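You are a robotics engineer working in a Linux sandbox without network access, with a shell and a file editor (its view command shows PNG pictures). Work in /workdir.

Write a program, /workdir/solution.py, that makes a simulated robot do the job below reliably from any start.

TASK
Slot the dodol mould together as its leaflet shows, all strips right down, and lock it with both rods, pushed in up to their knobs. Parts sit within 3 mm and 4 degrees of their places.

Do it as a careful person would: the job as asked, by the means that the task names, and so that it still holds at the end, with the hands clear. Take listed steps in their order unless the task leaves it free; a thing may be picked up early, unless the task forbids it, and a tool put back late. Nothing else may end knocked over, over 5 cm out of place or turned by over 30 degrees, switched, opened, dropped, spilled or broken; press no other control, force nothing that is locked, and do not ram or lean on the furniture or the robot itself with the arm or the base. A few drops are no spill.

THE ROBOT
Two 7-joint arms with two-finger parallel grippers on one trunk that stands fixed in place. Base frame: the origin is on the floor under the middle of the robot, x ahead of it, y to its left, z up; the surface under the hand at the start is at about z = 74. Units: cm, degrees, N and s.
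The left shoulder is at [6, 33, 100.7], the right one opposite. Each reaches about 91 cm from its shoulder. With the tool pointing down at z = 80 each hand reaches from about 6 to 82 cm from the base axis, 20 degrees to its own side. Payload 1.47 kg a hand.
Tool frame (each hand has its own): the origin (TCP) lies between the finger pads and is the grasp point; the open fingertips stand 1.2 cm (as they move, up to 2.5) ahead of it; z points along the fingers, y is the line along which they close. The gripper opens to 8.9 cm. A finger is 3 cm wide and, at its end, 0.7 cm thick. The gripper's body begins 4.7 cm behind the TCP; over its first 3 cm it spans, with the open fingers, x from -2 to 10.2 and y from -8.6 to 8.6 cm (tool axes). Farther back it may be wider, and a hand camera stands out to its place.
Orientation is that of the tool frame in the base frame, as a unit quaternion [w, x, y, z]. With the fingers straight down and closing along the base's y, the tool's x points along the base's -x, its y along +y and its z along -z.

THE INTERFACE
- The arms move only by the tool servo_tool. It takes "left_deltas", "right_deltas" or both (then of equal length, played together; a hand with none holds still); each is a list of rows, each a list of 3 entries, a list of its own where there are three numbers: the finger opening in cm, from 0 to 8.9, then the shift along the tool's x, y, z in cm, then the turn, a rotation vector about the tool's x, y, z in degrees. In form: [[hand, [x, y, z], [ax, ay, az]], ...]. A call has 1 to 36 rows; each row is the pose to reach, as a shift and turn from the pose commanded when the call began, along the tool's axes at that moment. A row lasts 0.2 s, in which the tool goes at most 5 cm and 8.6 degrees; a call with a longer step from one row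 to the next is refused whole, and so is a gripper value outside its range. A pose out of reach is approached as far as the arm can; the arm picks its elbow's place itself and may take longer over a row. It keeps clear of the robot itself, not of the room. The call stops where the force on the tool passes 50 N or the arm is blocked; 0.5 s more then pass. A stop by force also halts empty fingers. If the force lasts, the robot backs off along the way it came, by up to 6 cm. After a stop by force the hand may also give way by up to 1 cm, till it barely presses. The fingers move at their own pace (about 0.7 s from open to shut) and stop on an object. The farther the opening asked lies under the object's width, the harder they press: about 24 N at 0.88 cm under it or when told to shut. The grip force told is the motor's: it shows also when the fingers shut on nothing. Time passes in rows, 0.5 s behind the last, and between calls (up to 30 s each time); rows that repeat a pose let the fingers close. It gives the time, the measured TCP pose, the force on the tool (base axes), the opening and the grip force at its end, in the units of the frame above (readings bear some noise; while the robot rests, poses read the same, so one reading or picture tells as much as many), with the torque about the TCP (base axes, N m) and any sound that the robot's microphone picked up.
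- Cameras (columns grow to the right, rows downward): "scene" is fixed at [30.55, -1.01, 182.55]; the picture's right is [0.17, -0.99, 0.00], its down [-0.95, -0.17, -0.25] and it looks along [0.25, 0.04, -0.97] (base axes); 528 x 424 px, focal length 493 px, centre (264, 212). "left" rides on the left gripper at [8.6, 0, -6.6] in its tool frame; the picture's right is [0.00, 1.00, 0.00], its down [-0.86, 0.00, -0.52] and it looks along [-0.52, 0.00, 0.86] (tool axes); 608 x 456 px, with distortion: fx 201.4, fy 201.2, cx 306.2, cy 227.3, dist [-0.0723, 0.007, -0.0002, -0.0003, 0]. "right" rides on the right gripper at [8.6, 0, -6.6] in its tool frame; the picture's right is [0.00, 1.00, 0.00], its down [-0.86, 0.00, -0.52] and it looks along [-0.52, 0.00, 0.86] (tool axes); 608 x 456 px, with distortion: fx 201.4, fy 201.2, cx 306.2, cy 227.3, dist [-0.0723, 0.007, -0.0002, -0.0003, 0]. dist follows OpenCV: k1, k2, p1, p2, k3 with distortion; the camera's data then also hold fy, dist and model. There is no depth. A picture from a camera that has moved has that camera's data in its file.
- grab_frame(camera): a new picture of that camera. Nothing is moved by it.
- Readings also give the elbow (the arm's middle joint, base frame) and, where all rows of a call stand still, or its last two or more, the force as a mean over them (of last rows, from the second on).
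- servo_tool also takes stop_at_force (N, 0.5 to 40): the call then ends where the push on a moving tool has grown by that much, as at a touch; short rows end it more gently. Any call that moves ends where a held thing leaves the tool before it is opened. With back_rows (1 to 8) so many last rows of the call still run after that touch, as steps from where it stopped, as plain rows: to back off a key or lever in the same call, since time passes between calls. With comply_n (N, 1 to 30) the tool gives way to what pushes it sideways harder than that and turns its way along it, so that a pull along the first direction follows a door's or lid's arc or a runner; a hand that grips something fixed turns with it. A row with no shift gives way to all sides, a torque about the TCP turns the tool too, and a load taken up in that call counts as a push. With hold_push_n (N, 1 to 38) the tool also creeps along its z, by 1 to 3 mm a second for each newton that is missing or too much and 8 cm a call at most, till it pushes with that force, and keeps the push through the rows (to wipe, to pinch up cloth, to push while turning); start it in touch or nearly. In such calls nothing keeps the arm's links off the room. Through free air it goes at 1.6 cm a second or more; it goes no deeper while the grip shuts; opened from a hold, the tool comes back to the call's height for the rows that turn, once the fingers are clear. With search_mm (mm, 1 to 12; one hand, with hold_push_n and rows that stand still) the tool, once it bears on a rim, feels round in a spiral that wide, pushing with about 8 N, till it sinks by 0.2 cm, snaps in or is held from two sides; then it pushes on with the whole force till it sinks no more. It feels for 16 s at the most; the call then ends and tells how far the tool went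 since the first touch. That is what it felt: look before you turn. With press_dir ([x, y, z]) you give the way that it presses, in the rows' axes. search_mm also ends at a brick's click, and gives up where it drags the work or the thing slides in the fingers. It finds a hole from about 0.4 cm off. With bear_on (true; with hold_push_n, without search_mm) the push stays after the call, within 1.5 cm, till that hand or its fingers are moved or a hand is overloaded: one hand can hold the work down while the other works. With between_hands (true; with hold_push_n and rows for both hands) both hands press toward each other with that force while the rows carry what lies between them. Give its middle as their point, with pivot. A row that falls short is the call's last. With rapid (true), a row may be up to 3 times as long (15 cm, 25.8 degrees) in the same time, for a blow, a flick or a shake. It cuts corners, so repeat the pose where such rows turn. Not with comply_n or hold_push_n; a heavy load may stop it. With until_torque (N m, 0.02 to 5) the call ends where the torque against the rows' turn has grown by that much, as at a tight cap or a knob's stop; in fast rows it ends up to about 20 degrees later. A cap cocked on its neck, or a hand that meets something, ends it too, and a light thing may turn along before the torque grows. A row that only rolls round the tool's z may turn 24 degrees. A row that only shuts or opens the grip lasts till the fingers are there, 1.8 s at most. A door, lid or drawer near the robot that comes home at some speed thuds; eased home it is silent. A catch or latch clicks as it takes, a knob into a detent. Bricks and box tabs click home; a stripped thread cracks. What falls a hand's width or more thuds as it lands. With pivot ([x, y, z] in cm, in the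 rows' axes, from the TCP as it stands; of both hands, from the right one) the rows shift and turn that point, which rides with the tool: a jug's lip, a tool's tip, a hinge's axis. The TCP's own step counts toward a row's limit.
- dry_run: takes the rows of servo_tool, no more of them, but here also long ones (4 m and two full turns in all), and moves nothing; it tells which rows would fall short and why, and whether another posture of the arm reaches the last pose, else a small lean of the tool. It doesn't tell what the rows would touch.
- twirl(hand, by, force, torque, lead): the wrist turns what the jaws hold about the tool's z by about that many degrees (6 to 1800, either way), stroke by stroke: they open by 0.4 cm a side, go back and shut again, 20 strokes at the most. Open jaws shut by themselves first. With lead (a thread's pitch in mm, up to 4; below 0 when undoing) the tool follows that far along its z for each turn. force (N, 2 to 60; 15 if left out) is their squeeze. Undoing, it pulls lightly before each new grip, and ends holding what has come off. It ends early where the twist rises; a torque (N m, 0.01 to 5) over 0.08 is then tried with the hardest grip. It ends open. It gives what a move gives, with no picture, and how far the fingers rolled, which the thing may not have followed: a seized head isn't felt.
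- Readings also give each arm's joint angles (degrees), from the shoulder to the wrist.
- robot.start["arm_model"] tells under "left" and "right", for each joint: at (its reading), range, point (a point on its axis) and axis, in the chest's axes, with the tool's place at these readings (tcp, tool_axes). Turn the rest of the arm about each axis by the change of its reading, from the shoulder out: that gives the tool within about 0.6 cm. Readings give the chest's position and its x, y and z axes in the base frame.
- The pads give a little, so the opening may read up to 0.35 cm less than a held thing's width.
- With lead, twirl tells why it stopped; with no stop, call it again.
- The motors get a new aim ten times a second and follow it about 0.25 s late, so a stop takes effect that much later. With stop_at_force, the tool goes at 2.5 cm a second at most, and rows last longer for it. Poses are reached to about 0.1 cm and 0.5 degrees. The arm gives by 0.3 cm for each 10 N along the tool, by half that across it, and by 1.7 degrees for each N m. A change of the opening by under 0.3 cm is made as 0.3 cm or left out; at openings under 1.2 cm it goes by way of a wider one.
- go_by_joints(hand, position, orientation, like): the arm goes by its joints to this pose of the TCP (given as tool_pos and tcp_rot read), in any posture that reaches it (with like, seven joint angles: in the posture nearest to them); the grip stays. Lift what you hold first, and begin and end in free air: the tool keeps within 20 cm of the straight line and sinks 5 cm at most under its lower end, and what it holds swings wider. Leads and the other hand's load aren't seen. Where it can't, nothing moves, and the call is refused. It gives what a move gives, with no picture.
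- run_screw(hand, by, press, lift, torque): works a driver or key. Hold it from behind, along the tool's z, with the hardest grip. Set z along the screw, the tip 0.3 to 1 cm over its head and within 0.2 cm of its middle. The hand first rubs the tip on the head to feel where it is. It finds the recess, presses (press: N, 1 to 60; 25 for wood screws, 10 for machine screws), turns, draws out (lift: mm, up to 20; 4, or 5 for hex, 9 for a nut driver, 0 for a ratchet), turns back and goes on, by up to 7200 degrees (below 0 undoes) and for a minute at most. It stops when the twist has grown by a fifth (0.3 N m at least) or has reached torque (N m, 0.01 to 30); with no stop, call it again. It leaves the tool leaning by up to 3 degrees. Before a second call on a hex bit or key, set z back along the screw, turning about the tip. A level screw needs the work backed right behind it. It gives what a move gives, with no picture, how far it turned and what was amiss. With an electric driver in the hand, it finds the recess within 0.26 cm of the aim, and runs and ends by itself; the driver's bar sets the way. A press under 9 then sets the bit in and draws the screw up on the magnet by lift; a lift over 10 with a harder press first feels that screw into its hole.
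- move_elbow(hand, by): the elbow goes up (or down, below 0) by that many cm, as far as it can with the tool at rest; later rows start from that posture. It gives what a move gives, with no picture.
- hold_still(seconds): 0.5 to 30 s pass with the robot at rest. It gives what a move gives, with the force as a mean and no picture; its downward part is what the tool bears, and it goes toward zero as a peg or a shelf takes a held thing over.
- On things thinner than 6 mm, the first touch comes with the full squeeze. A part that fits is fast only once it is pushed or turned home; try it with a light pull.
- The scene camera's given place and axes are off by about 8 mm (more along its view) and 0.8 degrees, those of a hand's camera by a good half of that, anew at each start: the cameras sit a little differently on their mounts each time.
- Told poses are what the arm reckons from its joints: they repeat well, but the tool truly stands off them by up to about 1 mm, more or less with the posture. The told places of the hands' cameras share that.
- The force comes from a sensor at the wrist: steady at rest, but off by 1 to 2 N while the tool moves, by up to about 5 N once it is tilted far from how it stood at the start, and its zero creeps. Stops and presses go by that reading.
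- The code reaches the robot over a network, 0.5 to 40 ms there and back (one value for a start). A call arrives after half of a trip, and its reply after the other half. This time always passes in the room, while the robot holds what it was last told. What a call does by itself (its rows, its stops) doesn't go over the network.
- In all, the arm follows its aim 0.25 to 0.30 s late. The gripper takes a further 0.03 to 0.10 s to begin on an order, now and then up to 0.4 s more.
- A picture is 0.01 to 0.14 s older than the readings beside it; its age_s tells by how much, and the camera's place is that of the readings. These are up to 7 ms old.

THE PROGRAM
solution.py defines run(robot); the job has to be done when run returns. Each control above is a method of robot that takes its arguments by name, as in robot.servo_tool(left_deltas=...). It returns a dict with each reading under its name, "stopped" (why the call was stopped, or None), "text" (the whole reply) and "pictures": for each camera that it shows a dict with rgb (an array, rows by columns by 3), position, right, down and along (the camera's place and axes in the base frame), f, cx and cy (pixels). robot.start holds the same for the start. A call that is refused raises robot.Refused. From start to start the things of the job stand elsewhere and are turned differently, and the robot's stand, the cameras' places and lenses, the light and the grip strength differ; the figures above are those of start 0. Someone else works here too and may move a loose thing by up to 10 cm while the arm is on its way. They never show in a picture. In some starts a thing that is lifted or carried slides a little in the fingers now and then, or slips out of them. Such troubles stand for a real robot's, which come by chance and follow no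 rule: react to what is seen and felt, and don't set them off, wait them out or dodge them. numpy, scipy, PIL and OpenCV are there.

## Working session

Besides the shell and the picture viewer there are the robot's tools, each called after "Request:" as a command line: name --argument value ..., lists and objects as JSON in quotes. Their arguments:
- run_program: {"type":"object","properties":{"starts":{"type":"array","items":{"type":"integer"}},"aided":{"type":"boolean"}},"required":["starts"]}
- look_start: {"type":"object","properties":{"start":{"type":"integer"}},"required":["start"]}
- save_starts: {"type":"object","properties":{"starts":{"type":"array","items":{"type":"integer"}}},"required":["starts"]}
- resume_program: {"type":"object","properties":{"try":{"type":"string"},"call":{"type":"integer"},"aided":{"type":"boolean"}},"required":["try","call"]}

Start 0 reads:
time_s: 0.0
left_tool_pos: [40.36, 22.61, 107.26]
left_tcp_rot: [-0.001, -0.001, 1.0, -0.002]
left_wrist_force: [0.0, 0.0, 0.0]
left_wrist_torque: [0.0, 0.0, 0.0]
left_finger_gap: 8.89
left_gripper_force: 0.0
left_joint angles: [36.5, -24.3, -15.7, 122.2, -6.3, 81.4, -156.9]
left_elbow: [0.81, 38.59, 129.49]
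right_tool_pos: [36.12, -15.09, 109.1]
right_tcp_rot: [0.0, 0.0, 1.0, 0.001]
right_wrist_force: [0.0, 0.0, 0.0]
right_wrist_torque: [0.0, 0.0, 0.0]
right_finger_gap: 8.89
right_gripper_force: 0.0
right_joint angles: [58.3, -26.8, -21.0, 120.2, -9.3, 85.1, -139.8]
right_elbow: [3.01, -41.51, 129.09]
chest position: [0.01, 0.01, 100.68]
chest axes: [[1.0, 0.0004, 0.0], [-0.0004, 1.0, 0.0], [0.0, 0.0, 1.0]]
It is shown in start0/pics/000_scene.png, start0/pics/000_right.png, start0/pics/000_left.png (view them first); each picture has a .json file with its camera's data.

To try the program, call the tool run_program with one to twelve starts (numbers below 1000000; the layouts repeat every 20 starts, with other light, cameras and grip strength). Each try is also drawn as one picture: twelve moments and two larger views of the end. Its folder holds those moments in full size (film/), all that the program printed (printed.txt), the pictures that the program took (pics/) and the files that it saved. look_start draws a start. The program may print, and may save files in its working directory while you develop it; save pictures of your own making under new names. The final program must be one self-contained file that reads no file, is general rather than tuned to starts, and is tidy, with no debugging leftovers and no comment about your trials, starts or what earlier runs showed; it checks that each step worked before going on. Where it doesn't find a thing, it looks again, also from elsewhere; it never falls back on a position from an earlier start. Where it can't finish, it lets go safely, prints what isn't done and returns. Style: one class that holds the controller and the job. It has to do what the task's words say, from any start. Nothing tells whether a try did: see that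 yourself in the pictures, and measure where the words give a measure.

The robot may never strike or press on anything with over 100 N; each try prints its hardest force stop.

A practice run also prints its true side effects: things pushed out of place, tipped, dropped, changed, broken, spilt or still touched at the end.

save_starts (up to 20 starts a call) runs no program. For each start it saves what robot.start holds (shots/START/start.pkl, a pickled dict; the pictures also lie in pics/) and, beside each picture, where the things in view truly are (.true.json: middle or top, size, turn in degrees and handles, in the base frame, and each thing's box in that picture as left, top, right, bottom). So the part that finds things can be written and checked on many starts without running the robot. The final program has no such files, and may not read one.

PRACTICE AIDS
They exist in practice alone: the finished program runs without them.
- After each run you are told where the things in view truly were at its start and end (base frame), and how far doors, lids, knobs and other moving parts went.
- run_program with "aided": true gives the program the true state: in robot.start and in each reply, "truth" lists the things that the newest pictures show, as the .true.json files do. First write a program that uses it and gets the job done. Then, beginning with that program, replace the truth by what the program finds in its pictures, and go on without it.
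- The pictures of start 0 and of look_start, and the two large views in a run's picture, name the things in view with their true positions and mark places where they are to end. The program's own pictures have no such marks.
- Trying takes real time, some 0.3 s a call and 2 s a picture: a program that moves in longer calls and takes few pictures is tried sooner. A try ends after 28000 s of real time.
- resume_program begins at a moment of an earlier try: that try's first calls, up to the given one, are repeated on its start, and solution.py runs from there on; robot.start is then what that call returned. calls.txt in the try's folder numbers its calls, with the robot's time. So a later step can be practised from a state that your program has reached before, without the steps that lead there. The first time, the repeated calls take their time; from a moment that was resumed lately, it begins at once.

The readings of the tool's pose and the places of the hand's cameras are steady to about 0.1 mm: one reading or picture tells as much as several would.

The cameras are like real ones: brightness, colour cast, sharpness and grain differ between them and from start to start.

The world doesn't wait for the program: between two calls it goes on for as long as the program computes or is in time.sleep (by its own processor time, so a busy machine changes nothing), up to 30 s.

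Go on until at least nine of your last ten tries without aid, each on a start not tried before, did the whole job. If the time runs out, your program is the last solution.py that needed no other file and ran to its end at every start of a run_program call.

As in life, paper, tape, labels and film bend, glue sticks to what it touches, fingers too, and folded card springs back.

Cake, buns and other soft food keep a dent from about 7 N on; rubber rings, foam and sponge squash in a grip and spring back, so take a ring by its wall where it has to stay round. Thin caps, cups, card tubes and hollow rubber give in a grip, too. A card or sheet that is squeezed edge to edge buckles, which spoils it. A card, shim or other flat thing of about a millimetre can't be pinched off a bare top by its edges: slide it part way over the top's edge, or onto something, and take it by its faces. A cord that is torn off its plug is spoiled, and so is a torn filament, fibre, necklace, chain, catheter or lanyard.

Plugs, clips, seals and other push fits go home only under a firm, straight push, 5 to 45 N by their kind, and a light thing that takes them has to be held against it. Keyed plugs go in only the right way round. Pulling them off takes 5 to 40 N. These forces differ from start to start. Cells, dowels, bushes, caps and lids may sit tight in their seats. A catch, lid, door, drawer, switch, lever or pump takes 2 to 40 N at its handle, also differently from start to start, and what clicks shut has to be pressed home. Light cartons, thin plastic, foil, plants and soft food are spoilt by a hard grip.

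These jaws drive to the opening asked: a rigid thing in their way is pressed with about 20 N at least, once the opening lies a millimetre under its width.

```bash
cd /workdir; ls -laR . | head -50; cat start0/pics/*.json; nproc; free -g
```

```text
.:
total 16
drwxr-xr-x  4 agent agent 4096 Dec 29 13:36 .
drwxr-xr-x 22 root  root  4096 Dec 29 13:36 ..
drwxr-xr-x  2 agent agent 4096 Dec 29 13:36 pics
drwxr-xr-x  3 agent agent 4096 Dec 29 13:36 start0

./pics:
total 8
drwxr-xr-x 2 agent agent 4096 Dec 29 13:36 .
drwxr-xr-x 4 agent agent 4096 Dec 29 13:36 ..

./start0:
total 12
drwxr-xr-x 3 agent agent 4096 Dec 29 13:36 .
drwxr-xr-x 4 agent agent 4096 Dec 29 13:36 ..
drwxr-xr-x 2 agent agent 4096 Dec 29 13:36 pics

./start0/pics:
total 1188
drwxr-xr-x 2 agent agent   4096 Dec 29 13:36 .
drwxr-xr-x 3 agent agent   4096 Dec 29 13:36 ..
-rw-r--r-- 1 agent agent    273 Jan  1  1970 000_left.json
-rw-r--r-- 1 agent agent 397338 Jan  1  1970 000_left.png
-rw-r--r-- 1 agent agent    273 Jan  1  1970 000_right.json
-rw-r--r-- 1 agent agent 413956 Jan  1  1970 000_right.png
-rw-r--r-- 1 agent agent    196 Jan  1  1970 000_scene.json
-rw-r--r-- 1 agent agent 374518 Jan  1  1970 000_scene.png
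{"position": [31.77, 22.54, 113.86], "right": [-0.0026, 1.0, -0.002], "down": [0.8564, 0.0033, 0.5163], "along": [0.5163, -0.0004, -0.8564], "f": 201.4, "cx": 306.2, "cy": 227.3, "fy": 201.2, "dist": [-0.0723, 0.007, -0.0002, -0.0003, 0], "model": "radial", "age_s": 0.082}{"position": [27.45, -14.95, 115.72], "right": [-0.001, 1.0, 0.0018], "down": [0.8553, -0.0001, 0.5182], "along": [0.5182, 0.0021, -0.8552], "f": 201.4, "cx": 306.2, "cy": 227.3, "fy": 201.2, "dist": [-0.0723, 0.007, -0.0002, -0.0003, 0], "model": "radial", "age_s": 0.104}{"position": [30.55, -1.01, 182.55], "right": [0.1711, -0.9853, 0.0], "down": [-0.9531, -0.1655, -0.2534], "along": [0.2496, 0.0433, -0.9674], "f": 492.9, "cx": 264.0, "cy": 212.0, "age_s": 0.106}2
               total        used        free      shared  buff/cache   available
Mem:               3           0           3           0           0           3
Swap:              0           0           0
```

View /workdir/start0/pics/000_scene.png

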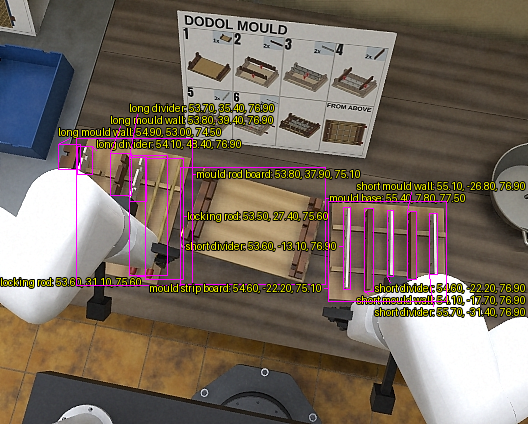

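View /workdir/start0/pics/000_right.png

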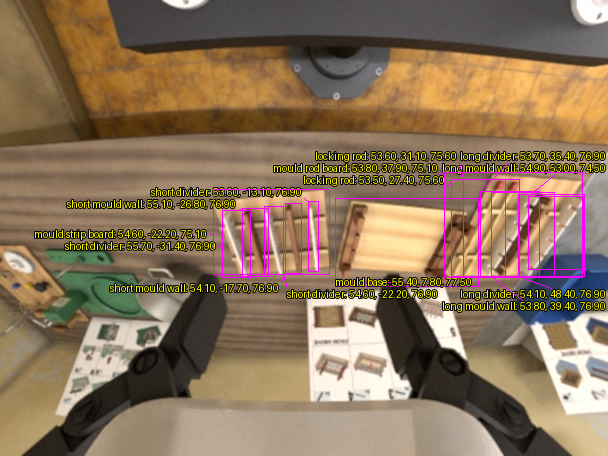

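View /workdir/start0/pics/000_left.png

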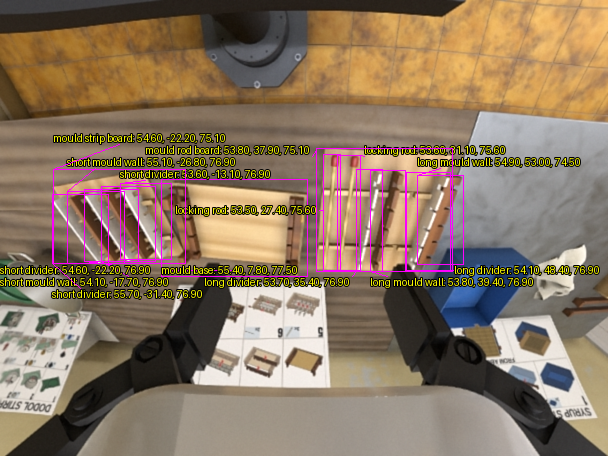

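Request:
save_starts --starts '[0,1,2,3,4,5,6,7,8,9,10,11,12,13,14,15,16,17,18,19]'

```text
shots/0: start.pkl, pics/000_scene.true.json, pics/000_right.true.json, pics/000_left.true.json
shots/1: start.pkl, pics/000_scene.true.json, pics/000_right.true.json, pics/000_left.true.json
shots/2: start.pkl, pics/000_scene.true.json, pics/000_right.true.json, pics/000_left.true.json
shots/3: start.pkl, pics/000_scene.true.json, pics/000_right.true.json, pics/000_left.true.json
shots/4: start.pkl, pics/000_scene.true.json, pics/000_right.true.json, pics/000_left.true.json
shots/5: start.pkl, pics/000_scene.true.json, pics/000_right.true.json, pics/000_left.true.json
shots/6: start.pkl, pics/000_scene.true.json, pics/000_right.true.json, pics/000_left.true.json
shots/7: start.pkl, pics/000_scene.true.json, pics/000_right.true.json, pics/000_left.true.json
shots/8: start.pkl, pics/000_scene.true.json, pics/000_right.true.json, pics/000_left.true.json
shots/9: start.pkl, pics/000_scene.true.json, pics/000_right.true.json, pics/000_left.true.json
shots/10: start.pkl, pics/000_scene.true.json, pics/000_right.true.json, pics/000_left.true.json
shots/11: start.pkl, pics/000_scene.true.json, pics/000_right.true.json, pics/000_left.true.json
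shots/12: start.pkl, pics/000_scene.true.json, pics/000_right.true.json, pics/000_left.true.json
shots/13: start.pkl, pics/000_scene.true.json, pics/000_right.true.json, pics/000_left.true.json
shots/14: start.pkl, pics/000_scene.true.json, pics/000_right.true.json, pics/000_left.true.json
shots/15: start.pkl, pics/000_scene.true.json, pics/000_right.true.json, pics/000_left.true.json
shots/16: start.pkl, pics/000_scene.true.json, pics/000_right.true.json, pics/000_left.true.json
shots/17: start.pkl, pics/000_scene.true.json, pics/000_right.true.json, pics/000_left.true.json
shots/18: start.pkl, pics/000_scene.true.json, pics/000_right.true.json, pics/000_left.true.json
shots/19: start.pkl, pics/000_scene.true.json, pics/000_right.true.json, pics/000_left.true.json
```

```bash
cd /workdir; ls -R shots/0; cat shots/0/pics/000_scene.true.json; python3 -c "
import pickle
d=pickle.load(open('shots/0/start.pkl','rb'))
for k,v in d.items():
    if k!='pictures': print(k,':',v)
for k,v in d['pictures'].items(): print(k,{a:(b if a!='rgb' else b.shape) for a,b in v.items()})
"; python3 -c "import cv2,scipy,numpy,sys;print(cv2.__version__,scipy.__version__,numpy.__version__,sys.version)"; pip list 2>/dev/null
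```

```text
shots/0:
pics
start.pkl

shots/0/pics:
000_left.json
000_left.png
000_left.true.json
000_right.json
000_right.png
000_right.true.json
000_scene.json
000_scene.png
000_scene.true.json
{"time_s": 0.0, "things": [{"name": "mould base", "centre": [55.4, 7.8, 77.5], "size": [28.0, 19.0, 6.9], "yaw": -96.0, "tilt": 0, "foot_top_z": [74.0, 80.9], "box": [180, 167, 325, 284]}, {"name": "long divider", "centre": [54.1, 48.4, 76.9], "size": [23.1, 0.5, 3.4], "yaw": -2.0, "tilt": 0, "foot_top_z": [75.2, 78.6], "box": [77, 146, 92, 174]}, {"name": "long mould wall", "centre": [54.9, 53.0, 74.5], "size": [23.1, 1.0, 3.4], "yaw": 1.0, "tilt": 90, "foot_top_z": [74.0, 75.0], "box": [58, 144, 80, 169]}, {"name": "long mould wall", "centre": [53.8, 39.4, 76.9], "size": [23.1, 1.0, 3.4], "yaw": -2.0, "tilt": 0, "foot_top_z": [75.2, 78.6], "box": [110, 153, 131, 195]}, {"name": "long divider", "centre": [53.7, 35.4, 76.9], "size": [23.1, 0.5, 3.4], "yaw": -2.0, "tilt": 0, "foot_top_z": [75.2, 78.6], "box": [129, 157, 146, 201]}, {"name": "short divider", "centre": [53.6, -13.1, 76.9], "size": [17.4, 0.5, 3.4], "yaw": 6.0, "tilt": 0, "foot_top_z": [75.2, 78.6], "box": [343, 207, 350, 289]}, {"name": "short mould wall", "centre": [54.1, -17.7, 76.9], "size": [17.4, 1.0, 3.4], "yaw": 6.0, "tilt": 0, "foot_top_z": [75.2, 78.6], "box": [364, 208, 373, 291]}, {"name": "short divider", "centre": [54.6, -22.2, 76.9], "size": [17.4, 0.5, 3.4], "yaw": 6.0, "tilt": 0, "foot_top_z": [75.2, 78.6], "box": [387, 210, 393, 276]}, {"name": "short mould wall", "centre": [55.1, -26.8, 76.9], "size": [17.4, 1.0, 3.4], "yaw": 6.0, "tilt": 0, "foot_top_z": [75.2, 78.6], "box": [407, 211, 416, 279]}, {"name": "short divider", "centre": [55.7, -31.4, 76.9], "size": [17.4, 0.5, 3.4], "yaw": 6.0, "tilt":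 0, "foot_top_z": [75.2, 78.6], "box": [429, 213, 437, 274]}, {"name": "locking rod", "centre": [53.6, 31.1, 75.6], "size": [28.1, 1.5, 1.5], "yaw": 178.0, "tilt": 0, "foot_top_z": [74.8, 76.3], "box": [129, 155, 167, 275]}, {"name": "locking rod", "centre": [53.5, 27.4, 75.6], "size": [28.1, 1.5, 1.5], "yaw": 178.0, "tilt": 0, "foot_top_z": [74.8, 76.3], "box": [145, 158, 183, 279]}, {"name": "mould rod board", "centre": [53.8, 37.9, 75.1], "size": [25.0, 30.0, 2.2], "yaw": -92.0, "tilt": 0, "foot_top_z": [74.0, 76.2], "box": [76, 138, 192, 285]}, {"name": "mould strip board", "centre": [54.6, -22.2, 75.1], "size": [25.0, 22.0, 2.2], "yaw": -84.0, "tilt": 0, "foot_top_z": [74.0, 76.2], "box": [328, 201, 446, 301]}]}stopped : None
text : time_s: 0.0
left_tool_pos: [40.36, 22.61, 107.26]
left_tcp_rot: [-0.001, -0.001, 1.0, -0.002]
left_wrist_force: [0.0, 0.0, 0.0]
left_wrist_torque: [0.0, 0.0, 0.0]
left_finger_gap: 8.89
left_gripper_force: 0.0
left_joint angles: [36.5, -24.3, -15.7, 122.2, -6.3, 81.4, -156.9]
left_elbow: [0.81, 38.59, 129.49]
right_tool_pos: [36.12, -15.09, 109.1]
right_tcp_rot: [0.0, 0.0, 1.0, 0.001]
right_wrist_force: [0.0, 0.0, 0.0]
right_wrist_torque: [0.0, 0.0, 0.0]
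right_finger_gap: 8.89
right_gripper_force: 0.0
right_joint angles: [58.3, -26.8, -21.0, 120.2, -9.3, 85.1, -139.8]
right_elbow: [3.01, -41.51, 129.09]
chest position: [0.01, 0.01, 100.68]
chest axes: [[1.0, 0.0004, 0.0], [-0.0004, 1.0, 0.0], [0.0, 0.0, 1.0]]
time_s : 0.0
left_tool_pos : [40.36, 22.61, 107.26]
left_tcp_rot : [-0.001, -0.001, 1.0, -0.002]
left_wrist_force : [0.0, 0.0, 0.0]
left_wrist_torque : [0.0, 0.0, 0.0]
left_finger_gap : 8.89
left_gripper_force : 0.0
left_joint angles : [36.5, -24.3, -15.7, 122.2, -6.3, 81.4, -156.9]
left_elbow : [0.81, 38.59, 129.49]
right_tool_pos : [36.12, -15.09, 109.1]
right_tcp_rot : [0.0, 0.0, 1.0, 0.001]
right_wrist_force : [0.0, 0.0, 0.0]
right_wrist_torque : [0.0, 0.0, 0.0]
right_finger_gap : 8.89
right_gripper_force : 0.0
right_joint angles : [58.3, -26.8, -21.0, 120.2, -9.3, 85.1, -139.8]
right_elbow : [3.01, -41.51, 129.09]
chest position : [0.01, 0.01, 100.68]
chest axes : [[1.0, 0.0004, 0.0], [-0.0004, 1.0, 0.0], [0.0, 0.0, 1.0]]
arm_model : {'left': {'at': [36.46, -24.3, -15.69, 122.16, -6.26, 81.43, -156.86], 'range': [[-175.0, 175.0], [-116.0, 118.0], [-175.0, 175.0], [-3.0, 181.0], [-175.0, 175.0], [-95.0, 178.0], [-175.0, 175.0]], 'point': [[6.0, 33.0, 0.0], [6.0, 33.0, 0.0], [-3.7, 40.16, 26.7], [0.85, 38.57, 28.78], [33.41, 25.65, 31.27], [33.41, 25.65, 31.27], [40.39, 22.65, 21.56]], 'axis': [[0.0, 0.0, -1.0], [0.5943, 0.8043, 0.0], [0.3309, -0.2445, -0.9114], [0.3738, 0.9208, -0.1113], [-0.9097, 0.3874, 0.1497], [0.3913, 0.9203, -0.0036], [0.0021, 0.003, 1.0]], 'slides': [False, False, False, False, False, False, False], 'tcp': [40.35, 22.6, 6.59], 'tool_axes': [[-1.0, -0.0019, 0.0021], [-0.0019, 1.0, -0.003], [-0.0021, -0.003, -1.0]]}, 'right': {'at': [58.29, -26.81, -20.98, 120.2, -9.28, 85.09, -139.81], 'range':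 [[-175.0, 175.0], [-116.0, 118.0], [-175.0, 175.0], [-3.0, 181.0], [-175.0, 175.0], [-95.0, 178.0], [-175.0, 175.0]], 'point': [[6.0, -33.0, 0.0], [6.0, -33.0, 0.0], [-0.95, -44.24, 26.15], [2.95, -41.51, 28.36], [30.33, -20.02, 33.07], [30.33, -20.02, 33.07], [36.13, -15.11, 23.37]], 'axis': [[0.0, 0.0, 1.0], [-0.8507, 0.5257, 0.0], [-0.2371, -0.3837, 0.8925], [-0.6263, 0.7627, 0.1615], [0.7611, 0.643, -0.085], [-0.6453, 0.7639, 0.0008], [0.0, 0.001, -1.0]], 'slides': [False, False, False, False, False, False, False], 'tcp': [36.13, -15.1, 8.39], 'tool_axes': [[-1.0, 0.0, 0.0], [0.0, 1.0, 0.001], [0.0, 0.001, -1.0]]}}
scene {'position': array([ 30.55,  -1.01, 182.55]), 'right': array([ 0.1711, -0.9853,  0.    ]), 'down': array([-0.9531, -0.1655, -0.2534]), 'along': array([ 0.2496,  0.0433, -0.9674]), 'f': 492.9, 'cx': 264.0, 'cy': 212.0, 'age_s': 0.106, 'rgb': (424, 528, 3)}
right {'position': array([ 27.45, -14.95, 115.72]), 'right': array([-0.001 ,  1.    ,  0.0018]), 'down': array([ 8.553e-01, -1.000e-04,  5.182e-01]), 'along': array([ 0.5182,  0.0021, -0.8552]), 'f': 201.4, 'cx': 306.2, 'cy': 227.3, 'fy': 201.2, 'dist': array([-0.0723,  0.007 , -0.0002, -0.0003,  0.    ]), 'model': 'radial', 'age_s': 0.104, 'rgb': (456, 608, 3)}
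left {'position': array([ 31.77,  22.54, 113.86]), 'right': array([-0.0026,  1.    , -0.002 ]), 'down': array([0.8564, 0.0033, 0.5163]), 'along': array([ 5.163e-01, -4.000e-04, -8.564e-01]), 'f': 201.4, 'cx': 306.2, 'cy': 227.3, 'fy': 201.2, 'dist': array([-0.0723,  0.007 , -0.0002, -0.0003,  0.    ]), 'model': 'radial', 'age_s': 0.082, 'rgb': (456, 608, 3)}
4.12.0 1.16.1 2.3.5 3.13.15 (main, Aug  5 2026, 12:25:43) [GCC 15.3.0]
```

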